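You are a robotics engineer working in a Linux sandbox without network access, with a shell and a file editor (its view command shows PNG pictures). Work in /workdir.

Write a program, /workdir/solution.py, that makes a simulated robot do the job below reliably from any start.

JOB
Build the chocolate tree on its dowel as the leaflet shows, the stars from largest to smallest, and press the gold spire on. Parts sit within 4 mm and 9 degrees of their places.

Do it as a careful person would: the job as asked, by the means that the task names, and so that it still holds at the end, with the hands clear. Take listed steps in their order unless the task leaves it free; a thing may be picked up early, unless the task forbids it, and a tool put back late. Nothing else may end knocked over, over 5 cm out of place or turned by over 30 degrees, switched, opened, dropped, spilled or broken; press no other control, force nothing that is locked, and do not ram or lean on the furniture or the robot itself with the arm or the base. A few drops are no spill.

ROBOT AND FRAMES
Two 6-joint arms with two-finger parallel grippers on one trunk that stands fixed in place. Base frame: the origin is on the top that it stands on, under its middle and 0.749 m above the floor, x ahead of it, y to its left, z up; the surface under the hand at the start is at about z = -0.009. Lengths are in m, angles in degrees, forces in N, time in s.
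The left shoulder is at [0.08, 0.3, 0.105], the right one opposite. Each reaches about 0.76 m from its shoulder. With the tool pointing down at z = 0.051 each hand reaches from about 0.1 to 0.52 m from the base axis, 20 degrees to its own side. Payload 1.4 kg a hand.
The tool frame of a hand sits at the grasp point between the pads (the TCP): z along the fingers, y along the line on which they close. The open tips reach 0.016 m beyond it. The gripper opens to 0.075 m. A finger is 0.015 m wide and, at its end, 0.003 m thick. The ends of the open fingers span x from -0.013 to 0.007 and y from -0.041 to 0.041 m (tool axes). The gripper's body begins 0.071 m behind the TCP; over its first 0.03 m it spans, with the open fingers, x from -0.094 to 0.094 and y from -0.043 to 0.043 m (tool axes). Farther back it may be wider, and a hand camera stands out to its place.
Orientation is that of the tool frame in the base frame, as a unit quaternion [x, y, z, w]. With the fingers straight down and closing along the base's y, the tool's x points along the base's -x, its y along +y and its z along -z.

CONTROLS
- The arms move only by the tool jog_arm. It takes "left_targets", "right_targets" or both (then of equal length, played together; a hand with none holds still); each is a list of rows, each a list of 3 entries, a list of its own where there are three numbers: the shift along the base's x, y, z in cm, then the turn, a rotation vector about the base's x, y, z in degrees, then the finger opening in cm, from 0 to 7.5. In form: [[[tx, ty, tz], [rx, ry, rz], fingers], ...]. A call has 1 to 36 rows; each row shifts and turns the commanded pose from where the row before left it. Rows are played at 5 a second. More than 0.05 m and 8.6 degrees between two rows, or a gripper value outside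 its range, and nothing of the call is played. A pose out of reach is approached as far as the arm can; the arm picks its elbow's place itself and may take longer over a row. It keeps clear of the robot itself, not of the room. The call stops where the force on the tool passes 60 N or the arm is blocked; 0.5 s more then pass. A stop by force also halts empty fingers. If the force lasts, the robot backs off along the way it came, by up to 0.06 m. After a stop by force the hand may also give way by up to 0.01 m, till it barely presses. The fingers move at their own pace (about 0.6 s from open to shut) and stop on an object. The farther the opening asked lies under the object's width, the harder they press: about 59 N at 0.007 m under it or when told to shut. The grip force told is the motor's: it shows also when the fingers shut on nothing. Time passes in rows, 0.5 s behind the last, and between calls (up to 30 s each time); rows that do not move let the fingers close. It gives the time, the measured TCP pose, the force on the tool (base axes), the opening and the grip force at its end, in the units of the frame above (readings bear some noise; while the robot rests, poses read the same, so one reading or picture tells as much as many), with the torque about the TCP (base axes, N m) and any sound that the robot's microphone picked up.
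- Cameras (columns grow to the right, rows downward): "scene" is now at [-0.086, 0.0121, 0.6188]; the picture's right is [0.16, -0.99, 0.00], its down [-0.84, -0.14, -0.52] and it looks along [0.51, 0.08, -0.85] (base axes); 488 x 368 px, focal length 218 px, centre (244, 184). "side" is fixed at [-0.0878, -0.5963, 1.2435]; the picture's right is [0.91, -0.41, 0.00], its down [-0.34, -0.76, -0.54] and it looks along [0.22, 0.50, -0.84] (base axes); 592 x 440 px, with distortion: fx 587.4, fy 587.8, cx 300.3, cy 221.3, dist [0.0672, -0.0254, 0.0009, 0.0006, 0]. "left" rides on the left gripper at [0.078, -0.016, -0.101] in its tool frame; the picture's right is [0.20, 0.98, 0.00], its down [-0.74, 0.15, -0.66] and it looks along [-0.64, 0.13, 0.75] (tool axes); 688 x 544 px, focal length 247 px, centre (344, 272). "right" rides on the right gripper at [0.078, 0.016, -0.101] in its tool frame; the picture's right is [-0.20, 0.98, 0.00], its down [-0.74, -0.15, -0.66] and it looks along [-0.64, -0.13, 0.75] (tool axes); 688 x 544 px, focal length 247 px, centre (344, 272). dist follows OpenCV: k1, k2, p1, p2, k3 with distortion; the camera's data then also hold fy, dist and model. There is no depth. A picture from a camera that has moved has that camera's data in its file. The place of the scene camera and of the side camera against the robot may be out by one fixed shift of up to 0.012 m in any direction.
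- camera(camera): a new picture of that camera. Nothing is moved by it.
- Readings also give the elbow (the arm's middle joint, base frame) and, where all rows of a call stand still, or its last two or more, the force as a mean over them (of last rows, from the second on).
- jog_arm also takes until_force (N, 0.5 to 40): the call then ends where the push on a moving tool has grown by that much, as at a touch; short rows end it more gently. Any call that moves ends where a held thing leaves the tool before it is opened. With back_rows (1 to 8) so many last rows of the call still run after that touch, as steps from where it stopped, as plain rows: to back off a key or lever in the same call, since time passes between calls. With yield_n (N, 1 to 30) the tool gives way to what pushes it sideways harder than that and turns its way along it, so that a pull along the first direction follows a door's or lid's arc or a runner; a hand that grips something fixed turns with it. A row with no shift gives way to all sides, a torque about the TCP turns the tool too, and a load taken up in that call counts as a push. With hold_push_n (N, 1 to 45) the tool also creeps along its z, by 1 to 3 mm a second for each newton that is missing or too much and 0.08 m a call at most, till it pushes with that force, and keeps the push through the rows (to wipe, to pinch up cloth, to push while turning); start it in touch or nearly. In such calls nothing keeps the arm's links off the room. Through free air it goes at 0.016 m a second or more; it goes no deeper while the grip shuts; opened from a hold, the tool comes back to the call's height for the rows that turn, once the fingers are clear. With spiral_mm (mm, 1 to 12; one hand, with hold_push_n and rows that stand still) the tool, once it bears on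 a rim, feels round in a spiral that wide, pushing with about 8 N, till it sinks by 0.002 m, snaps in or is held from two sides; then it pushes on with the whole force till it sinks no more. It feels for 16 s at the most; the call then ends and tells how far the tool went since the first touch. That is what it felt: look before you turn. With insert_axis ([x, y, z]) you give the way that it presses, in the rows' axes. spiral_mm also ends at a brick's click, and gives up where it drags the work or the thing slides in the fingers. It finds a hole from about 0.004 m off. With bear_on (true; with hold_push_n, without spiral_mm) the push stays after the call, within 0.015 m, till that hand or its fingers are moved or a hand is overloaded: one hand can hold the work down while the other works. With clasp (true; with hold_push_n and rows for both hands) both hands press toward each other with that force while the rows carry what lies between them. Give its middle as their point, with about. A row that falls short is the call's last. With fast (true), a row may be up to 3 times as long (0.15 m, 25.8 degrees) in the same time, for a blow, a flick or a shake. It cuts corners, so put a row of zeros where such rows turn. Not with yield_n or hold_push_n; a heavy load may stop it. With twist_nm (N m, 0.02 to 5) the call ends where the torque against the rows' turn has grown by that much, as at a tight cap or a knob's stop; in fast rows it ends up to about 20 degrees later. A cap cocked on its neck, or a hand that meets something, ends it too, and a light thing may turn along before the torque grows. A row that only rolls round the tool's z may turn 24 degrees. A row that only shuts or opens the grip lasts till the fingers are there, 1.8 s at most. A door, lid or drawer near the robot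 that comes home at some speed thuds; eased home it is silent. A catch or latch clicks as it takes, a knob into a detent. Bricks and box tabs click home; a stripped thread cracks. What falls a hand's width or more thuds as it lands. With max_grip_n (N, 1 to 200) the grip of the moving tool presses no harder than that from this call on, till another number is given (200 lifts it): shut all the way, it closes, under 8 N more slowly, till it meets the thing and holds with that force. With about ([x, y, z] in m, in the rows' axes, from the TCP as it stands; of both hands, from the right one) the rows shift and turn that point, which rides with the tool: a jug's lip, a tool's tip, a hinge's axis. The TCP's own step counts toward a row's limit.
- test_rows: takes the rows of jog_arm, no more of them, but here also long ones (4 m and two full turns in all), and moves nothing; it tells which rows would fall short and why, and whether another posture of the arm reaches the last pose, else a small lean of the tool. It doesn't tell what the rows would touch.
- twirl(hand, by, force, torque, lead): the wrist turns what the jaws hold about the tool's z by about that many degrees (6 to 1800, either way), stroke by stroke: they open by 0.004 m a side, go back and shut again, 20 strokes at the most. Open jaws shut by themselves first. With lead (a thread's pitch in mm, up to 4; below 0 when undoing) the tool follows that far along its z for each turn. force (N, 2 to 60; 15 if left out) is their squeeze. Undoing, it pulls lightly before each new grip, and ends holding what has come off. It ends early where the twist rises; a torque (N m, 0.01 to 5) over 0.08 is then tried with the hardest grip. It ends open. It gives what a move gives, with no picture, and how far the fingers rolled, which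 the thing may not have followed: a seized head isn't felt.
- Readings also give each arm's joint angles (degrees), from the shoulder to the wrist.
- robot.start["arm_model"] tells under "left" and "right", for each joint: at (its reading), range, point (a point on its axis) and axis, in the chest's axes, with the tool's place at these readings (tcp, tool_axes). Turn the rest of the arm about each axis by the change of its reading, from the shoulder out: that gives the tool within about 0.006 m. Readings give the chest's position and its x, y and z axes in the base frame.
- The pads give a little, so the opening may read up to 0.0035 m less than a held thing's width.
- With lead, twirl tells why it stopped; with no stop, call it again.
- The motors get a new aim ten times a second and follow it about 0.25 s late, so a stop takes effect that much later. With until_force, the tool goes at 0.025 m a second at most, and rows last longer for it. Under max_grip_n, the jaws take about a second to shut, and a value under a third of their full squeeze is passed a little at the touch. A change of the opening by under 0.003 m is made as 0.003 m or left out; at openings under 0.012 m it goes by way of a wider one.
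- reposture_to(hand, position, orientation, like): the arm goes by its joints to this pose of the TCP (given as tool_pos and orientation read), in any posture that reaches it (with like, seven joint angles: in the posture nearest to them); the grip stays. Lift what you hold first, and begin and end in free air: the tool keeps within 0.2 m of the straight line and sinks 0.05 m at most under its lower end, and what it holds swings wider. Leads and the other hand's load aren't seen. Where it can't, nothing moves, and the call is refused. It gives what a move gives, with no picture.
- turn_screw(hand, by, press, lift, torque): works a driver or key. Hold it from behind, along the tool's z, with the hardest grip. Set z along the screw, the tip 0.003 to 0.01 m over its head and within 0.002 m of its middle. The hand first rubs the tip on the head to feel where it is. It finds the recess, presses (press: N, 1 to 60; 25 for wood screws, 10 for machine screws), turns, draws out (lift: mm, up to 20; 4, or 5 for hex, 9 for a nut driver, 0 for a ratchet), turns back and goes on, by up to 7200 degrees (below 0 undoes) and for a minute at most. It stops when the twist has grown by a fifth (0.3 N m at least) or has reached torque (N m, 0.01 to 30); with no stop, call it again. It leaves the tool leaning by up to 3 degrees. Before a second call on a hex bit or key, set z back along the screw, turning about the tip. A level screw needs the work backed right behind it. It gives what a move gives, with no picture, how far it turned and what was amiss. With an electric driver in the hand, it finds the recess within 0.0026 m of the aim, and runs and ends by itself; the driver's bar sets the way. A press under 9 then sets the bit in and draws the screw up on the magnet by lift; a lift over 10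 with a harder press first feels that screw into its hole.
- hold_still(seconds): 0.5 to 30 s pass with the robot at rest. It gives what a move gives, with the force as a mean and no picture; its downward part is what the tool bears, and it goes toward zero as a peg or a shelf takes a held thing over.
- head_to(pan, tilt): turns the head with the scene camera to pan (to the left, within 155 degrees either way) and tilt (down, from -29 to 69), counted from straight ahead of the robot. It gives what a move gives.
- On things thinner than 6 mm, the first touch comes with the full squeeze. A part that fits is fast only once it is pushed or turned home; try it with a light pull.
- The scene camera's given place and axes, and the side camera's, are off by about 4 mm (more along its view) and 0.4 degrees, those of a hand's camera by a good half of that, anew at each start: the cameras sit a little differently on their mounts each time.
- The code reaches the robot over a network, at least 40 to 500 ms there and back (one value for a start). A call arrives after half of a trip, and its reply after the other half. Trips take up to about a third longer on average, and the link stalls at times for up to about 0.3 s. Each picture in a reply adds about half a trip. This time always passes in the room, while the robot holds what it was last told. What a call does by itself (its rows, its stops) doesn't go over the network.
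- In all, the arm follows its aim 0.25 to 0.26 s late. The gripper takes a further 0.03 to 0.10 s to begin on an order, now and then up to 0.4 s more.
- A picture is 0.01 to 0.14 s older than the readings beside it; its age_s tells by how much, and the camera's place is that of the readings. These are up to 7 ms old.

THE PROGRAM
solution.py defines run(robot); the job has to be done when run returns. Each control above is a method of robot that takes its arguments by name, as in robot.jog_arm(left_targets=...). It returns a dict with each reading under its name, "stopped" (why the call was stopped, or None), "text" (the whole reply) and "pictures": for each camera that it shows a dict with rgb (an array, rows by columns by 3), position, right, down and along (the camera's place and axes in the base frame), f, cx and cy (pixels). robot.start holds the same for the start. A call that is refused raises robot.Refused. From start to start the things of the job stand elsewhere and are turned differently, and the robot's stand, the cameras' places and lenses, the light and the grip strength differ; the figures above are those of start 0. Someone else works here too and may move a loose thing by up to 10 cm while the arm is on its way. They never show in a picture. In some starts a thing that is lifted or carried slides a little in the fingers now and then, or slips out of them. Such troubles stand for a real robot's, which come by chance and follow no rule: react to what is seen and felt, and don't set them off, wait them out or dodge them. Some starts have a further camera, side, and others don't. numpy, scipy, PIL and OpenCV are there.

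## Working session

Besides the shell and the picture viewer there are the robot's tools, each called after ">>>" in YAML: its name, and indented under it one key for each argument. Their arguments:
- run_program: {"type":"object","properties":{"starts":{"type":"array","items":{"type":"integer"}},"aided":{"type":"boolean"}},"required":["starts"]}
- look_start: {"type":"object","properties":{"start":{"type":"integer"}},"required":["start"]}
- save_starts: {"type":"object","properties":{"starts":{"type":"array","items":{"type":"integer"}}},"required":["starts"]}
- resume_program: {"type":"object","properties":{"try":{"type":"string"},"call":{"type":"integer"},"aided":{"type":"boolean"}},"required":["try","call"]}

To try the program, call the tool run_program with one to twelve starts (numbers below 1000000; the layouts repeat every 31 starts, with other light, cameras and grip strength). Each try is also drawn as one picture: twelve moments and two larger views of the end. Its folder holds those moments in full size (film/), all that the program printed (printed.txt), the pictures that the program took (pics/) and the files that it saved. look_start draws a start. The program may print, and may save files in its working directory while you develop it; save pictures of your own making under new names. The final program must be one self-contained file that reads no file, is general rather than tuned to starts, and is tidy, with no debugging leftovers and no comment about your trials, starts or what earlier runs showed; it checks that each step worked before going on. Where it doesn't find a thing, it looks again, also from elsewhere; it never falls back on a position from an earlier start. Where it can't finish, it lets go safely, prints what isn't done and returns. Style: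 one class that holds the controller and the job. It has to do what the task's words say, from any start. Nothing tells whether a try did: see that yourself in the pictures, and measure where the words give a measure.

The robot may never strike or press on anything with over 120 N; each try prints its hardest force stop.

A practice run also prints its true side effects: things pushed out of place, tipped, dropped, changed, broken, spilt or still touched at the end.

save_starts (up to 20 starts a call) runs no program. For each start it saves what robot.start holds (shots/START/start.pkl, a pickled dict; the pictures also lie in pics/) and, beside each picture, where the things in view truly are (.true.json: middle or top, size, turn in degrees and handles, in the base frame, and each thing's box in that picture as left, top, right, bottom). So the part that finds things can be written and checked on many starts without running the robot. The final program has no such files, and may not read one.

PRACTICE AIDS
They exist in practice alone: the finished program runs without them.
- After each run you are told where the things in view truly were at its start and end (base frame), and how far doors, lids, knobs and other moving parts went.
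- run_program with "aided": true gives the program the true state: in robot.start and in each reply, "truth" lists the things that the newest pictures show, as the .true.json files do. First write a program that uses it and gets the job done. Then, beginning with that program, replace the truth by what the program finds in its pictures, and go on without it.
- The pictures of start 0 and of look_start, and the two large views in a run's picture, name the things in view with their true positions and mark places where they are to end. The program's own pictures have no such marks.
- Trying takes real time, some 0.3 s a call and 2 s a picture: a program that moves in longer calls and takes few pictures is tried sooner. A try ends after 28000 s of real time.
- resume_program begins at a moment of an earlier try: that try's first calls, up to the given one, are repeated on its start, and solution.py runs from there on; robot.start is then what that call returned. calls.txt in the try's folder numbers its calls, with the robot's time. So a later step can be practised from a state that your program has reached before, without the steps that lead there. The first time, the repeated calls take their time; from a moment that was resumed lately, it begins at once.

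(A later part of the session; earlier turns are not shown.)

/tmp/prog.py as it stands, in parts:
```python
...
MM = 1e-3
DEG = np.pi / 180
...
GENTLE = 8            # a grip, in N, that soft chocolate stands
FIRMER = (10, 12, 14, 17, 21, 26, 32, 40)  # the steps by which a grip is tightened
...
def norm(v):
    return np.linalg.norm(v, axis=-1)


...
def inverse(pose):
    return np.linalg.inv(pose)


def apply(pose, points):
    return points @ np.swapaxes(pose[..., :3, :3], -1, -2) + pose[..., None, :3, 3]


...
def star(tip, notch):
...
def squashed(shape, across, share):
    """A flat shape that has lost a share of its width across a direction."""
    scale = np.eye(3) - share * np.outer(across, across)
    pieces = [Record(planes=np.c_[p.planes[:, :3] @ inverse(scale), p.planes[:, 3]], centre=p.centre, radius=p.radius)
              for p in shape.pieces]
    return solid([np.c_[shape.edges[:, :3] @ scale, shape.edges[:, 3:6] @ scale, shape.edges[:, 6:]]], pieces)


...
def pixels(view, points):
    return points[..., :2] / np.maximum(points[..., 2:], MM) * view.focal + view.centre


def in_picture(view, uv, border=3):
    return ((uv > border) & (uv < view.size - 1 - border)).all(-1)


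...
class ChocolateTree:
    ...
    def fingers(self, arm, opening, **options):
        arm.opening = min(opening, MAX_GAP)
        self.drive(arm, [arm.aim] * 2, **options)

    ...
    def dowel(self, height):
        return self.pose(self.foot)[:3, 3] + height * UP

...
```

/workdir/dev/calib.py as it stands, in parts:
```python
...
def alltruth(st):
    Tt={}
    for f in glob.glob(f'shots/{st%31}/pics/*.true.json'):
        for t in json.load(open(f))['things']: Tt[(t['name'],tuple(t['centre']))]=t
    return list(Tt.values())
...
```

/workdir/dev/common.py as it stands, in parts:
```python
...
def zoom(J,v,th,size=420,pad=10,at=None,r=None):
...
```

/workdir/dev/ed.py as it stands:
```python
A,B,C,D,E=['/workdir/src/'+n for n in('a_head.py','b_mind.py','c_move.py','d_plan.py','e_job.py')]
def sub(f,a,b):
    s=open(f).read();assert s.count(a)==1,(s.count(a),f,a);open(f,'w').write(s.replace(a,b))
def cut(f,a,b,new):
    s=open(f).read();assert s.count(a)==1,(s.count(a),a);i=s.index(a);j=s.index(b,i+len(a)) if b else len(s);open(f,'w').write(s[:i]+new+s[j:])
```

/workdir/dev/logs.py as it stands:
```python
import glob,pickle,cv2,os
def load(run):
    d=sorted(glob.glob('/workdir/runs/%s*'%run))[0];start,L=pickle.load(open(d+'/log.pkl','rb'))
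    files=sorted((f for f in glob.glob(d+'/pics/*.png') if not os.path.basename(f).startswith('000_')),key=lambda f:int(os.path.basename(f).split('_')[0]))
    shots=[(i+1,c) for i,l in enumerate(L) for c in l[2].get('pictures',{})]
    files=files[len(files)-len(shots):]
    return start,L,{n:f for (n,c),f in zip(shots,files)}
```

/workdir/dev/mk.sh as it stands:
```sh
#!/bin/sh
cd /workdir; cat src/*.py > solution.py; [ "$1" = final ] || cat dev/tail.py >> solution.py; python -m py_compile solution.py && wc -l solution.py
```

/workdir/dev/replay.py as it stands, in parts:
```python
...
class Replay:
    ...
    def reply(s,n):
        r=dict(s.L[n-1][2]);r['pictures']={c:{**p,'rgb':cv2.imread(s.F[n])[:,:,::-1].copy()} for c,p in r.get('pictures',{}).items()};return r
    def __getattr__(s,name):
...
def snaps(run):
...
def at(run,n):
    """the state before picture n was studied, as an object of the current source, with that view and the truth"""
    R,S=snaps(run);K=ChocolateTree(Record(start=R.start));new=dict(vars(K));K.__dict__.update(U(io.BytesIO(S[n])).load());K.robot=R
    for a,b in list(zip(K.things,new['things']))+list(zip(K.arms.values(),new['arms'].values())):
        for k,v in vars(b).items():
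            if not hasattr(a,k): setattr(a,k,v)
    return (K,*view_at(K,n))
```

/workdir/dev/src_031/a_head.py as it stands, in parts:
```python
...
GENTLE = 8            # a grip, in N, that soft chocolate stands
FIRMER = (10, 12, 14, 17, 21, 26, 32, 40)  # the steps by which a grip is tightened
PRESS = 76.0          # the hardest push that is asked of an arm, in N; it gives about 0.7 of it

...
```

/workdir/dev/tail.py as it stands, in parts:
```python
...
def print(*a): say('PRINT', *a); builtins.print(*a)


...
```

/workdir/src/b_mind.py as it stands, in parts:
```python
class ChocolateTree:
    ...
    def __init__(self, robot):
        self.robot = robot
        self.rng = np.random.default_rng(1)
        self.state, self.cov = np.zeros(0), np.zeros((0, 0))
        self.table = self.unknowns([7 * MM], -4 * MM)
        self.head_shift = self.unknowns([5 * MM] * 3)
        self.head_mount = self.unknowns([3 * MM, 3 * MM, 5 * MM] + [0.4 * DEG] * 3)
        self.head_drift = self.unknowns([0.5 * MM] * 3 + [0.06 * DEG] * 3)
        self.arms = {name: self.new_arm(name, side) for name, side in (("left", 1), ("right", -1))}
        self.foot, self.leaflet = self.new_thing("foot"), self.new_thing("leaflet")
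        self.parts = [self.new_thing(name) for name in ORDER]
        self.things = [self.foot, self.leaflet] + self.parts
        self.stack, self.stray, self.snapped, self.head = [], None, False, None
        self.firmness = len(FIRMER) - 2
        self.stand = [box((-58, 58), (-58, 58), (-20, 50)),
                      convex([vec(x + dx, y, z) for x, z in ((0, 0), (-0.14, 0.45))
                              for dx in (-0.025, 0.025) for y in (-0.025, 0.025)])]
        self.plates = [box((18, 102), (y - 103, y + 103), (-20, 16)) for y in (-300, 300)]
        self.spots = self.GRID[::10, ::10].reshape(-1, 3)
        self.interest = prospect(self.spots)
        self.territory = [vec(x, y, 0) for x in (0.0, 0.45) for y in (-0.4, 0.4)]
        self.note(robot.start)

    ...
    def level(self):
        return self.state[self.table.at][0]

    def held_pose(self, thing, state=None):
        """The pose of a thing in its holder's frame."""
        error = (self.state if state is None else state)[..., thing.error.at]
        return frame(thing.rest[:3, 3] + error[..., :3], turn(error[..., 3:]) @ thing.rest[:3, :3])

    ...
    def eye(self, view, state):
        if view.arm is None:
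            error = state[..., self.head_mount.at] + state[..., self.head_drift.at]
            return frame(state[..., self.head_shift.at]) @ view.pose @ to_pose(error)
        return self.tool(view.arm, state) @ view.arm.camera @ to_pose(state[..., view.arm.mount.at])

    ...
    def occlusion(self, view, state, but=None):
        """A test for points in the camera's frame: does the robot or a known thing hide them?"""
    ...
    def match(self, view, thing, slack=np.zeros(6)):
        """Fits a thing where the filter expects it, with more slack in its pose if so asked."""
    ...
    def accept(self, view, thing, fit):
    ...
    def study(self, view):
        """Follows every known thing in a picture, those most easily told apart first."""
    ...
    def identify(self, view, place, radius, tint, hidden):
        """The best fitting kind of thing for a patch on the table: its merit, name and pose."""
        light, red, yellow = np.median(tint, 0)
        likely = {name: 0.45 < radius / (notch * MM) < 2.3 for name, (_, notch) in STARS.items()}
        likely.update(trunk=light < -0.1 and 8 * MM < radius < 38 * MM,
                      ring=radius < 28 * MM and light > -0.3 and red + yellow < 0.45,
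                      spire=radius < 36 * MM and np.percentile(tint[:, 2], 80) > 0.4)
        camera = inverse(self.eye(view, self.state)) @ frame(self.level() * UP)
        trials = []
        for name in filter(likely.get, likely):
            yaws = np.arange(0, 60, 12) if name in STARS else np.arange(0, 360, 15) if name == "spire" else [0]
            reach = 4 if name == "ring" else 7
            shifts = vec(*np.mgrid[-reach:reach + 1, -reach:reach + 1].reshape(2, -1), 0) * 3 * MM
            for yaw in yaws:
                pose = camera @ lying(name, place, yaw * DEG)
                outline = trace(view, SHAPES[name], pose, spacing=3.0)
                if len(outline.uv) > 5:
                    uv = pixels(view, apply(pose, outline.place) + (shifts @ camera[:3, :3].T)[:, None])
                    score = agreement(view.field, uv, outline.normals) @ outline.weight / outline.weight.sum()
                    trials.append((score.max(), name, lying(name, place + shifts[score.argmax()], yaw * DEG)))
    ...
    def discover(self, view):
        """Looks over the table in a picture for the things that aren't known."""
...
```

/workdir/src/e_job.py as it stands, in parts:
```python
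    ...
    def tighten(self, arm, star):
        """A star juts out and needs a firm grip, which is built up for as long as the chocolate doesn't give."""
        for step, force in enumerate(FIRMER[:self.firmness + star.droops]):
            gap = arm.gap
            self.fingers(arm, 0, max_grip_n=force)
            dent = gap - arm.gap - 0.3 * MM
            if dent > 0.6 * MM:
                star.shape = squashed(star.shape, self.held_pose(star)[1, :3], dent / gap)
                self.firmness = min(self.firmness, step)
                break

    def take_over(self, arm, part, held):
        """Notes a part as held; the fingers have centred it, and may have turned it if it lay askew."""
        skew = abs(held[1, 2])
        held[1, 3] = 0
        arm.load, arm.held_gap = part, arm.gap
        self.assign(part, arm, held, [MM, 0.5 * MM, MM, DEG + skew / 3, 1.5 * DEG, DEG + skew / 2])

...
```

```bash
cd /workdir/dev; cat > tg2.py <<'E'
import sys;from logs import load
import glob,os,numpy as np
for d in sorted(glob.glob('/workdir/runs/03[012]_*')):
    run=os.path.basename(d)
    try: st,L,F=load(run)
    except Exception as e: continue
    seq=None;o=[]
    for i,(n,a,r) in enumerate(L):
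        if n!='jog_arm' or 'refused' in r: continue
        h='left' if 'left_targets' in a else 'right'
        g=a.get('max_grip_n')
        if g==10:
            p=L[i-1][2];seq=[(p[h+'_finger_gap']*1e3,p[h+'_gripper_force'])]
        if seq is not None:
            if g and g>8: seq.append((r[h+'_finger_gap']*1e3,r[h+'_gripper_force']))
            else:
                s=np.array(seq);e=(s[0,0]-s[:,0])-0.055*(s[:,1]-s[0,1]);o.append('%.2f'%e.max() if e.max()<.45 else str(e.round(1)));seq=None
    print(run,*o)
E
python tg2.py; python - <<'E'
import sys;sys.path.insert(0,'/workdir/dev')
from logs import load
st,L,F=load('032_start39')
for i in range(108,140):
    n,a,r=L[i];print(i+1,n,a.get('max_grip_n'),r.get('clock'),r.get('right_finger_gap'),r.get('right_gripper_force'),r.get('right_contact_force'))
E
```

```text
031_start10 0.12 0.08 0.01 0.04 0.02 0.02
031_start16 0.08 [ 0.  0.  0. -0.  0.  0.  0.  1.] 0.25 0.01 0.07 0.03 0.00
031_start18 0.03 0.27 0.00 0.00 0.04 0.04
031_start19
031_start20 0.07 0.24 0.08 0.06 0.01 0.11
031_start21 0.25 0.24 0.01 0.00 0.01 0.02
031_start22 0.11 0.22 0.00 0.06 0.02 0.04
031_start23 0.04 0.01 0.10 0.05 0.02 0.15
031_start24 0.15 0.00 0.16 0.01 0.00 0.01
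031_start25 0.02 0.18 0.30 0.36 0.10 0.09
031_start26 0.25 0.01 0.00 0.22 0.24 0.15
031_start9 [ 0.  -0.   0.   1.5] 0.05 0.02 0.19 [0. 0. 1.] 0.04 0.00
032_start19 0.21 0.11 0.02 0.06 0.04 0.00
032_start27 0.42 0.18 0.03 0.17 0.00 0.35
032_start28 0.03 0.01 0.10 0.01 0.01 0.03 0.01 0.00
032_start29 0.06 0.07 0.01 0.02 0.04
032_start30 0.41 0.44 0.00 0.01 0.02 0.04
032_start32 0.18 0.12 0.01 0.00 0.00 0.02
032_start33 0.12 0.02 0.01 0.00 0.01 0.02
032_start34 0.19 0.37 0.21 0.00 0.03 0.09
032_start35 0.00 0.14 0.25 0.00 0.01 0.10
032_start36 0.00 0.01 0.08 0.06 0.14 0.01
032_start37 [0.  0.  0.  0.  0.1 0.1 0.6] 0.39 0.03 0.27 0.16 0.01 0.04
032_start39 [ 0.  -0.1 -0.  -0.   0.3  0.6  3.7]
109 jog_arm None 158.2 0.0746 0.0 [-1.1, -0.2, 2.9]
110 jog_arm 8 159.8 0.0683 9.1 [-3.1, 1.9, 3.7]
111 jog_arm None 160.7 0.0683 9.1 [-3.4, 1.4, 2.9]
112 jog_arm 10 161.7 0.0683 10.2 [-3.1, 1.3, 3.0]
113 jog_arm 12 162.6 0.0683 9.6 [-3.4, 1.2, 3.7]
114 jog_arm 14 163.6 0.0683 9.4 [-2.7, 1.4, 2.7]
115 jog_arm 17 164.5 0.0677 14.6 [-3.5, 1.5, 1.0]
116 jog_arm 21 165.6 0.0673 15.9 [0.9, -0.6, 0.7]
117 jog_arm 26 166.7 0.0637 25.0 [0.6, 0.1, 1.1]
118 jog_arm None 168.6 0.0604 21.9 [0.1, 0.9, -3.0]
119 camera None None None None None
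120 test_rows None None None None None
121 jog_arm None 174.0 0.0604 22.4 [-5.3, -2.6, -5.7]
122 camera None None None None None
123 test_rows None None None None None
124 jog_arm None 178.5 0.0604 21.8 [-3.9, -0.9, -5.3]
125 jog_arm None 180.1 0.0604 21.5 [4.5, 1.4, 1.9]
126 jog_arm None 180.8 0.0604 21.3 [3.9, 0.8, 4.5]
127 jog_arm None 181.6 0.0604 21.5 [0.0, -0.2, -2.5]
128 jog_arm None 182.3 0.0604 21.9 [-1.0, -0.1, -2.9]
129 jog_arm None 183.1 0.0604 21.1 [0.2, -1.0, -1.8]
130 jog_arm None 183.9 0.0604 21.5 [3.3, 0.7, 2.3]
131 camera None None None None None
132 camera None None None None None
133 jog_arm None 185.1 0.0604 22.2 [3.0, 2.1, 2.9]
134 jog_arm None 185.9 0.0604 21.4 [2.1, 1.6, 2.5]
135 jog_arm None 186.6 0.0604 21.4 [-2.6, -0.6, -2.4]
136 jog_arm None 187.4 0.0604 21.9 [-5.5, -2.0, -5.5]
137 jog_arm None 188.2 0.0604 21.3 [-2.6, -1.0, -2.5]
138 jog_arm None 189.9 0.0597 23.2 [-0.8, -0.4, -1.5]
139 jog_arm None 191.1 0.0746 0.0 [-4.2, -1.4, -3.2]
140 jog_arm None 192.0 0.0746 0.1 [-2.4, -2.0, -4.1]
```

```bash
cd /workdir/dev; cat > t39.py <<'E'
from replay import *
ims=[]
for n in (144,147,150,155,158,161):
    K,v,tr=at('032_start39',n);p=K.stack[-1];K.study(v)
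    f=K.match(v,p);print(n,p.name,f and (round(f.quality,2),round(f.outline.shown,2),len(f.outline.uv),round(f.doubt*1e3,1),round(f.surprise,1),f.step[5]/DEG),id(p) in v.fits)
    if f: K.accept(v,p,f)
    ims.append(zoom(K,v,p,400,25))
cv2.imwrite('/workdir/v/a.png',np.vstack([np.hstack(ims[:3]),np.hstack(ims[3:])]))
E
python t39.py
```

```text
144 star 1 (np.float64(0.34), 0.95, 323, np.float64(7.3), np.float64(6.0), np.float64(-5.07443175889718)) False
147 star 1 (np.float64(0.37), 0.95, 312, np.float64(6.9), np.float64(6.6), np.float64(-5.065087371520299)) False
150 star 1 (np.float64(0.42), 0.95, 339, np.float64(7.6), np.float64(14.5), np.float64(-9.433467770011358)) False
155 star 1 (np.float64(0.29), 0.95, 352, np.float64(7.6), np.float64(8.4), np.float64(-5.257122919377864)) False
158 star 1 (np.float64(0.48), 0.95, 338, np.float64(7.5), np.float64(96.0), np.float64(-6.379559286856106)) False
161 star 1 (np.float64(0.37), 0.94, 352, np.float64(7.6), np.float64(50.5), np.float64(-6.666891976332242)) False
```

View /workdir/v/a.png

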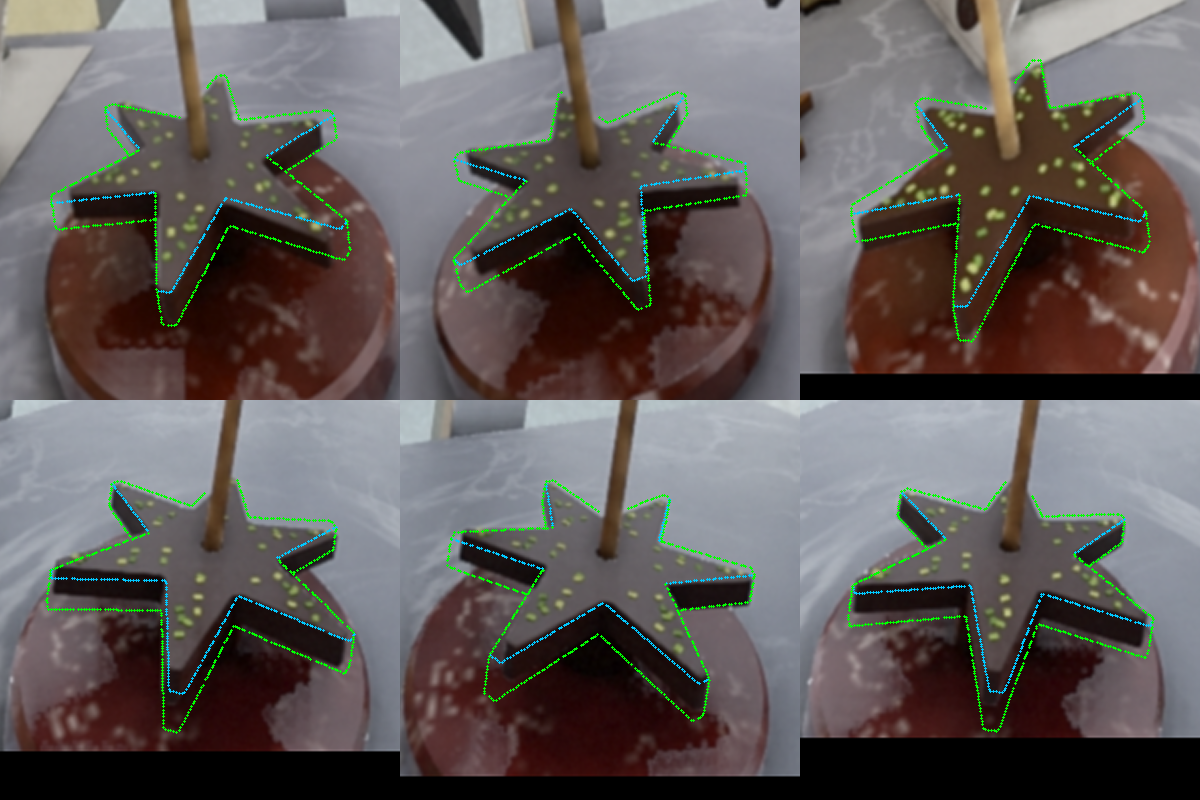

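```bash
cd /workdir/dev; cat > e2.py <<'E'
from ed import *
sub(A,'''FIRMER = (10, 12, 14, 17, 21, 26, 32, 40)  # the steps by which a grip is tightened
''','''FIRM = 25             # a grip, in N, that holds a star level
PAD_GIVE = 0.055 * MM  # for each newton of grip
''')
sub(B,'''        self.firmness = len(FIRMER) - 2
''','''        self.firmness = FIRM
''')
cut(E,'''        for step, force in enumerate(FIRMER''','''    def take_over''','''
        def width():
            return arm.gap + PAD_GIVE * self.reply[arm.name + "_gripper_force"]

        whole, force = width(), GENTLE + 2
        while force < self.firmness * (1 + star.droops / 4):
            self.fingers(arm, 0, max_grip_n=1.07 * force)
            if whole - width() > 0.55 * MM:
                self.fingers(arm, 0, max_grip_n=force)
                star.shape = squashed(star.shape, self.held_pose(star)[1, :3], 1 - width() / whole)
                self.firmness = min(self.firmness, 0.95 * force)
                break
            force *= 1.07
        arm.held_gap = arm.gap

''')
E
python e2.py; cat > t29.py <<'E'
from replay import *
run='032_start29';R,S=snaps(run)
ns=[n for n in sorted(S) if n and 'scene' not in R.L[n-1][2]['pictures']]
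ims=[]
for n in ns:
    tr=R.L[n-1][2].get('truth') or []
    if not any(norm(np.array(t['centre'][:2])-[.092,-.18])<.01 for t in tr): continue
    K,v,tr=at(run,n);K.study(v)
    T=alltruth(29);off=K.dowel(0)[:2]-[.376,.008]
    P=np.r_[np.array([.092,-.18])+off,K.level()+.007];c=apply(inverse(K.eye(v,K.state)),P[None]);uv=pixels(v,c)[0]
    if not in_picture(v,uv): continue
    out=[];idf=K.identify
    def ident(view,place,radius,tint,hidden):
        r=idf(view,place,radius,tint,hidden)
        if norm((place-P)[:2])<.03: out.append((round(r[0],2),r[1],round(radius*1e3),np.median(tint,0).round(2)))
        return r
    K.identify=ident;K.discover(v)
    print(n,v.arm.name,'d%.2f'%norm(c)[0],uv.round(),K.occlusion(v,K.state)(c),out)
    if norm(c)[0]<.5 and len(ims)<15:
        A=np.array([[3,0,120-3*uv[0]],[0,3,120-3*uv[1]]]);im=cv2.warpAffine(v.image[:,:,::-1].clip(0,255).astype('u1'),A,(240,240),flags=cv2.INTER_CUBIC);cv2.putText(im,str(n),(5,20),0,.6,(0,255,0));ims.append(im)
    if len(ims)>=15: break
ims+=[0*ims[0]]*(15-len(ims))
cv2.imwrite('/workdir/v/a.png',np.vstack([np.hstack(ims[i:i+5]) for i in (0,5,10)]))
E
python t29.py; grep -n "FORGET\|PRINT\|PLAN" ../runs/032_start29/dev.txt | head -30
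```

```text
10 left d0.48 [153. 164.] [False] [(np.float64(0.08), 'trunk', 20, array([-0.59,  0.09,  0.28], dtype=float32))]
26 left d0.37 [215. 178.] [False] [(np.float64(0.06), 'trunk', 15, array([-0.64,  0.09,  0.28], dtype=float32))]
195 left d0.24 [162. 147.] [False] []
198 left d0.23 [161. 193.] [False] []
209 left d0.23 [169. 151.] [False] []
646 left d0.31 [214. 112.] [False] [(np.float64(0.15), 'trunk', 17, array([-0.51,  0.09,  0.26], dtype=float32))]
667 right d0.22 [265. 101.] [False] [(np.float64(0.01), 'trunk', 19, array([-0.41,  0.06,  0.19], dtype=float32))]
675 left d0.49 [356. 276.] [False] []
697 left d0.35 [217. 116.] [False] [(np.float64(0.19), 'trunk', 17, array([-0.84,  0.1 ,  0.26], dtype=float32))]
707 left d0.41 [238. 169.] [False] [(np.float64(0.07), 'trunk', 17, array([-0.64,  0.1 ,  0.3 ], dtype=float32))]
715 right d0.30 [507. 270.] [ True] [(0, None, 7, array([-0.27,  0.04,  0.14], dtype=float32))]
726 left d0.48 [352. 361.] [False] [(0, None, 12, array([-0.81,  0.11,  0.29], dtype=float32))]
748 left d0.36 [125.  27.] [False] [(np.float64(0.14), 'trunk', 14, array([-0.56,  0.07,  0.22], dtype=float32))]
761 left d0.34 [278.  96.] [False] [(np.float64(0.02), 'trunk', 17, array([-0.9 ,  0.09,  0.26], dtype=float32))]
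780 left d0.42 [286. 227.] [False] []
7:  FORGET 17 spire
27:PLAN 83 t159 trunk right h75 a50 cost 2.5  [22.8 11.4]
38:PLAN 131 t229 star 1 right h345 a35 cost 0.0  [ 35.5 -43.6]
52:PLAN 192 t314 ring left h285 a50 cost 0.6  [19.8 -9.9]
65:PLAN 252 t397 star 2 left h368 a35 cost 0.1  [40.1 19.5]
79:PLAN 313 t481 ring left h0 a40 cost 0.2  [49.9 21.1]
90:PLAN 365 t553 star 3 left h86 a35 cost 0.4  [27.1 42.1]
104:PLAN 422 t636 ring right h0 a35 cost 0.1  [ 37.7 -30.9]
117:PLAN 473 t708 star 4 left h336 a35 cost 0.1  [ 37.6 -17.9]
131:PLAN 528 t788 ring left h0 a35 cost 0.1  [47.6 29.6]
133:  FORGET 534 ring
135:PRINT Trouble: the ring isn't where it was.
136:PLAN 536 t799 ring left h15 a35 cost 0.0  [47.6 37.4]
147:PLAN 575 t858 star 5 right h92 a35 cost 0.0  [20.9 26.6]
175:  FORGET 683 star 6
176:  FORGET 683 spire
177:PRINT Trouble: the ring can't be found.
192:  FORGET 735 star 6
193:  FORGET 735 spire
194:PRINT Trouble: the ring can't be found.
196:  FORGET 743 spire
210:  FORGET 789 star 6
211:  FORGET 789 spire
212:PRINT Trouble: the ring can't be found.
227:  FORGET 845 star 6
228:  FORGET 845 spire
229:PRINT Trouble: the ring can't be found.
244:  FORGET 893 star 6
245:  FORGET 893 spire
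246:PRINT Trouble: the ring can't be found.
```

View /workdir/v/a.png

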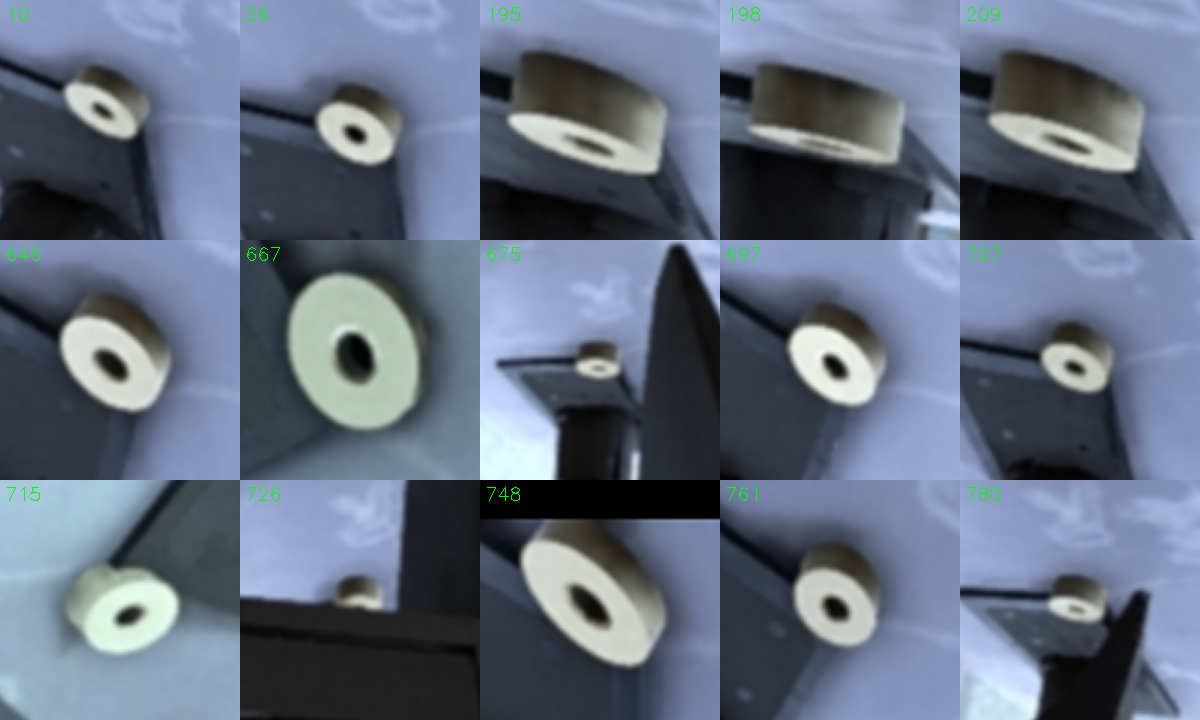

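```bash
cd /workdir/dev; cat > e3.py <<'E'
from ed import *
sub(B,'''        light, red, yellow = np.median(tint, 0)
''','''        light, (glare, red, yellow) = np.median(tint[:, 0]), tint[tint[:, 0].argmax()]
''')
sub(B,'''ring=radius < 28 * MM and light > -0.3 and red + yellow < 0.45,''','''ring=radius < 28 * MM and glare > -0.25 and red + yellow < 0.6,''')
sub(B,'''reach = 4 if name == "ring" else 7''','''reach = 5 if name == "ring" else 7''')
E
python e3.py; python t29.py; time python merits.py 032_start19 032_start27 032_start28 032_start29 032_start30 032_start32 032_start33 032_start34 032_start35 032_start36 032_start37 032_start39 2>&1 | cut -c1-250
```

```text
10 left d0.48 [153. 164.] [ True] [(np.float64(0.88), 'ring', 20, array([-0.59,  0.09,  0.28], dtype=float32))]
26 left d0.37 [215. 178.] [ True] [(np.float64(0.82), 'ring', 15, array([-0.64,  0.09,  0.28], dtype=float32))]
195 left d0.24 [162. 147.] [False] []
198 left d0.23 [161. 193.] [False] []
209 left d0.23 [169. 151.] [False] []
646 left d0.31 [214. 112.] [ True] [(np.float64(0.85), 'ring', 17, array([-0.51,  0.09,  0.26], dtype=float32))]
667 right d0.22 [265. 101.] [ True] [(np.float64(0.65), 'ring', 19, array([-0.41,  0.06,  0.19], dtype=float32))]
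675 left d0.49 [356. 276.] [False] []
697 left d0.35 [217. 116.] [ True] [(np.float64(0.83), 'ring', 17, array([-0.84,  0.1 ,  0.26], dtype=float32))]
707 left d0.41 [238. 169.] [ True] [(np.float64(0.89), 'ring', 17, array([-0.64,  0.1 ,  0.3 ], dtype=float32))]
715 right d0.30 [507. 270.] [ True] [(0, None, 7, array([-0.27,  0.04,  0.14], dtype=float32))]
726 left d0.48 [352. 361.] [False] [(0, None, 12, array([-0.81,  0.11,  0.29], dtype=float32))]
748 left d0.36 [125.  27.] [ True] [(np.float64(0.91), 'ring', 14, array([-0.56,  0.07,  0.22], dtype=float32))]
761 left d0.34 [278.  96.] [ True] [(np.float64(0.92), 'ring', 17, array([-0.9 ,  0.09,  0.26], dtype=float32))]
780 left d0.42 [286. 227.] [False] []
('ring', 'mixed') 2 [0.23 0.07]
('ring', 'ok') 405 [0.02 0.24 0.25 0.26 0.29 0.6  0.62 0.64 0.65 0.65]
('ring', 'phantom') 277 [0.88 0.86 0.83 0.83 0.83 0.82 0.5  0.42 0.41 0.4 ]
('spir', 'mixed') 8 [0.58 0.55 0.44 0.43 0.43 0.38 0.37 0.34]
('spir', 'ok') 127 [0.34 0.38 0.4  0.45 0.48 0.49 0.5  0.52 0.52 0.52]
('spir', 'phantom') 54 [0.52 0.52 0.52 0.51 0.51 0.47 0.47 0.46 0.46 0.46]
('star', 'mixed') 11 [0.53 0.49 0.49 0.46 0.37 0.19 0.14 0.1  0.08 0.06]
('star', 'ok') 247 [0.14 0.2  0.4  0.47 0.47 0.47 0.48 0.49 0.5  0.5 ]
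('star', 'phantom') 172 [0.73 0.72 0.65 0.56 0.55 0.51 0.22 0.2  0.19 0.19]
('trun', 'mixed') 20 [0.4  0.38 0.26 0.26 0.25 0.24 0.21 0.18 0.18 0.17]
('trun', 'ok') 82 [0.47 0.63 0.65 0.66 0.68 0.7  0.7  0.72 0.73 0.76]
('trun', 'phantom') 137 [0.43 0.37 0.37 0.37 0.33 0.32 0.3  0.3  0.3  0.29]
('spir', 'phantom', np.float64(0.422881194152369), array([0.298, 0.005]), '032_start19', 21, 'spire', 'spire')
('spir', 'phantom', np.float64(0.5197839516753573), array([0.269, 0.001]), '032_start19', 21, 'spire', 'spire')
('spir', 'phantom', np.float64(0.46945667518734197), array([ 0.467, -0.143]), '032_start27', 47, 'spire', 'spire')
('star', 'mixed', np.float64(0.4883146524562547), array([ 0.224, -0.231]), '032_start28', 25, 'star 1', 'star 2')
('star', 'mixed', np.float64(0.4908642289993639), array([ 0.224, -0.233]), '032_start28', 25, 'star 1', 'star 2')
('spir', 'phantom', np.float64(0.438938699472224), array([ 0.429, -0.049]), '032_start28', 35, 'spire', 'spire')
('spir', 'phantom', np.float64(0.5056745143648282), array([ 0.427, -0.048]), '032_start28', 35, 'spire', 'spire')
('spir', 'phantom', np.float64(0.46781214404671023), array([ 0.587, -0.141]), '032_start29', 23, 'spire', 'spire')
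('spir', 'phantom', np.float64(0.43027293544761347), array([ 0.59 , -0.149]), '032_start29', 35, 'spire', 'spire')
('spir', 'phantom', np.float64(0.43927071991157796), array([0.201, 0.243]), '032_start29', 44, 'star 5', 'spire')
('spir', 'phantom', np.float64(0.5215476476906172), array([ 0.585, -0.138]), '032_start29', 47, 'spire', 'spire')
('star', 'mixed', np.float64(0.5334475170075055), array([ 0.406, -0.298]), '032_start30', 28, 'star 1', 'star 2')
('ring', 'phantom', np.float64(0.8287160977252658), array([ 0.46 , -0.187]), '032_start32', 21, 'ring', 'ring')
('ring', 'phantom', np.float64(0.8332601864817606), array([ 0.46 , -0.187]), '032_start32', 21, 'ring', 'ring')
('star', 'phantom', np.float64(0.5615566230080725), array([0.038, 0.113]), '032_start32', 24, 'star 6', 'star 6')
('spir', 'phantom', np.float64(0.42684388455975186), array([0.488, 0.225]), '032_start32', 33, 'star 2', 'spire')
('trun', 'phantom', np.float64(0.42631123869904974), array([ 0.536, -0.338]), '032_start32', 33, 'ring', 'trunk')
('star', 'phantom', np.float64(0.5543527045312587), array([ 0.17 , -0.214]), '032_start32', 45, 'star 1', 'star 1')
('spir', 'mixed', np.float64(0.4418148205624064), array([0.24 , 0.231]), '032_start32', 48, 'star 4', 'spire')
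('spir', 'phantom', np.float64(0.4579327443351608), array([0.053, 0.149]), '032_start32', 48, 'star 6', 'spire')
('ring', 'phantom', np.float64(0.4241031686178025), array([ 0.492, -0.201]), '032_start33', 26, 'star 1', 'ring')
('spir', 'phantom', np.float64(0.5130689375761119), array([ 0.221, -0.047]), '032_start34', 27, 'spire', 'spire')
('spir', 'mixed', np.float64(0.42950129368135614), array([0.348, 0.099]), '032_start34', 33, 'star 3', 'spire')
('spir', 'phantom', np.float64(0.5205876488608375), array([0.214, 0.306]), '032_start36', 24, 'star 3', 'spire')
('ring', 'phantom', np.float64(0.49667153404993464), array([ 0.621, -0.037]), '032_start36', 36, 'ring', 'ring')
('star', 'phantom', np.float64(0.6456137115180375), array([ 0.551, -0.206]), '032_start37', 18, 'star 1', 'star 1')
('ring', 'phantom', np.float64(0.8644689837104595), array([ 0.213, -0.232]), '032_start37', 18, 'ring', 'ring')
('ring', 'phantom', np.float64(0.8829759985822127), array([ 0.212, -0.234]), '032_start37', 18, 'ring', 'ring')
('spir', 'phantom', np.float64(0.4571789189798833), array([ 0.482, -0.031]), '032_start37', 18, 'spire', 'spire')
('star', 'phantom', np.float64(0.715372173007124), array([ 0.244, -0.43 ]), '032_start37', 27, 'star 6', 'star 6')
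('star', 'phantom', np.float64(0.513337224291718), array([ 0.545, -0.203]), '032_start37', 27, 'star 1', 'star 1')
('ring', 'phantom', np.float64(0.8235278012632969), array([ 0.443, -0.338]), '032_start37', 27, 'ring', 'ring')
('ring', 'phantom', np.float64(0.8257058486096486), array([ 0.443, -0.339]), '032_start37', 27, 'ring', 'ring')
('spir', 'phantom', np.float64(0.4572775752906321), array([0.503, 0.029]), '032_start37', 33, 'spire', 'spire')
('spir', 'phantom', np.float64(0.4488051706624626), array([0.338, 0.158]), '032_start37', 36, 'star 2', 'spire')
('star', 'phantom', np.float64(0.7307668613975492), array([ 0.251, -0.432]), '032_start37', 39, 'star 6', 'star 6')
('spir', 'phantom', np.float64(0.4207164971370686), array([ 0.266, -0.296]), '032_start39', 18, 'spire', 'spire')
('spir', 'phantom', np.float64(0.4519716733748832), array([0.341, 0.062]), '032_start39', 41, 'star 2', 'spire')
('spir', 'mixed', np.float64(0.43288301298451265), array([0.358, 0.066]), '032_start39', 47, 'star 2', 'spire')
('star', 'mixed', np.float64(0.4557041311121365), array([ 0.402, -0.413]), '032_start39', 47, 'star 1', 'star 2')
('spir', 'mixed', np.float64(0.5537018534683207), array([0.447, 0.293]), '032_start39', 50, 'star 5', 'spire')
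('spir', 'mixed', np.float64(0.5777276143715389), array([0.446, 0.291]), '032_start39', 50, 'star 5', 'spire')
real	2m22.900s
user	4m39.509s
sys	0m1.794s
```

```bash
cd /workdir; sh dev/mk.sh; df -h /workdir | tail -1; du -sh runs
```

```text
2011 solution.py
/dev/vda        252G  8.2G   74G  11% /
6.5G	runs
```

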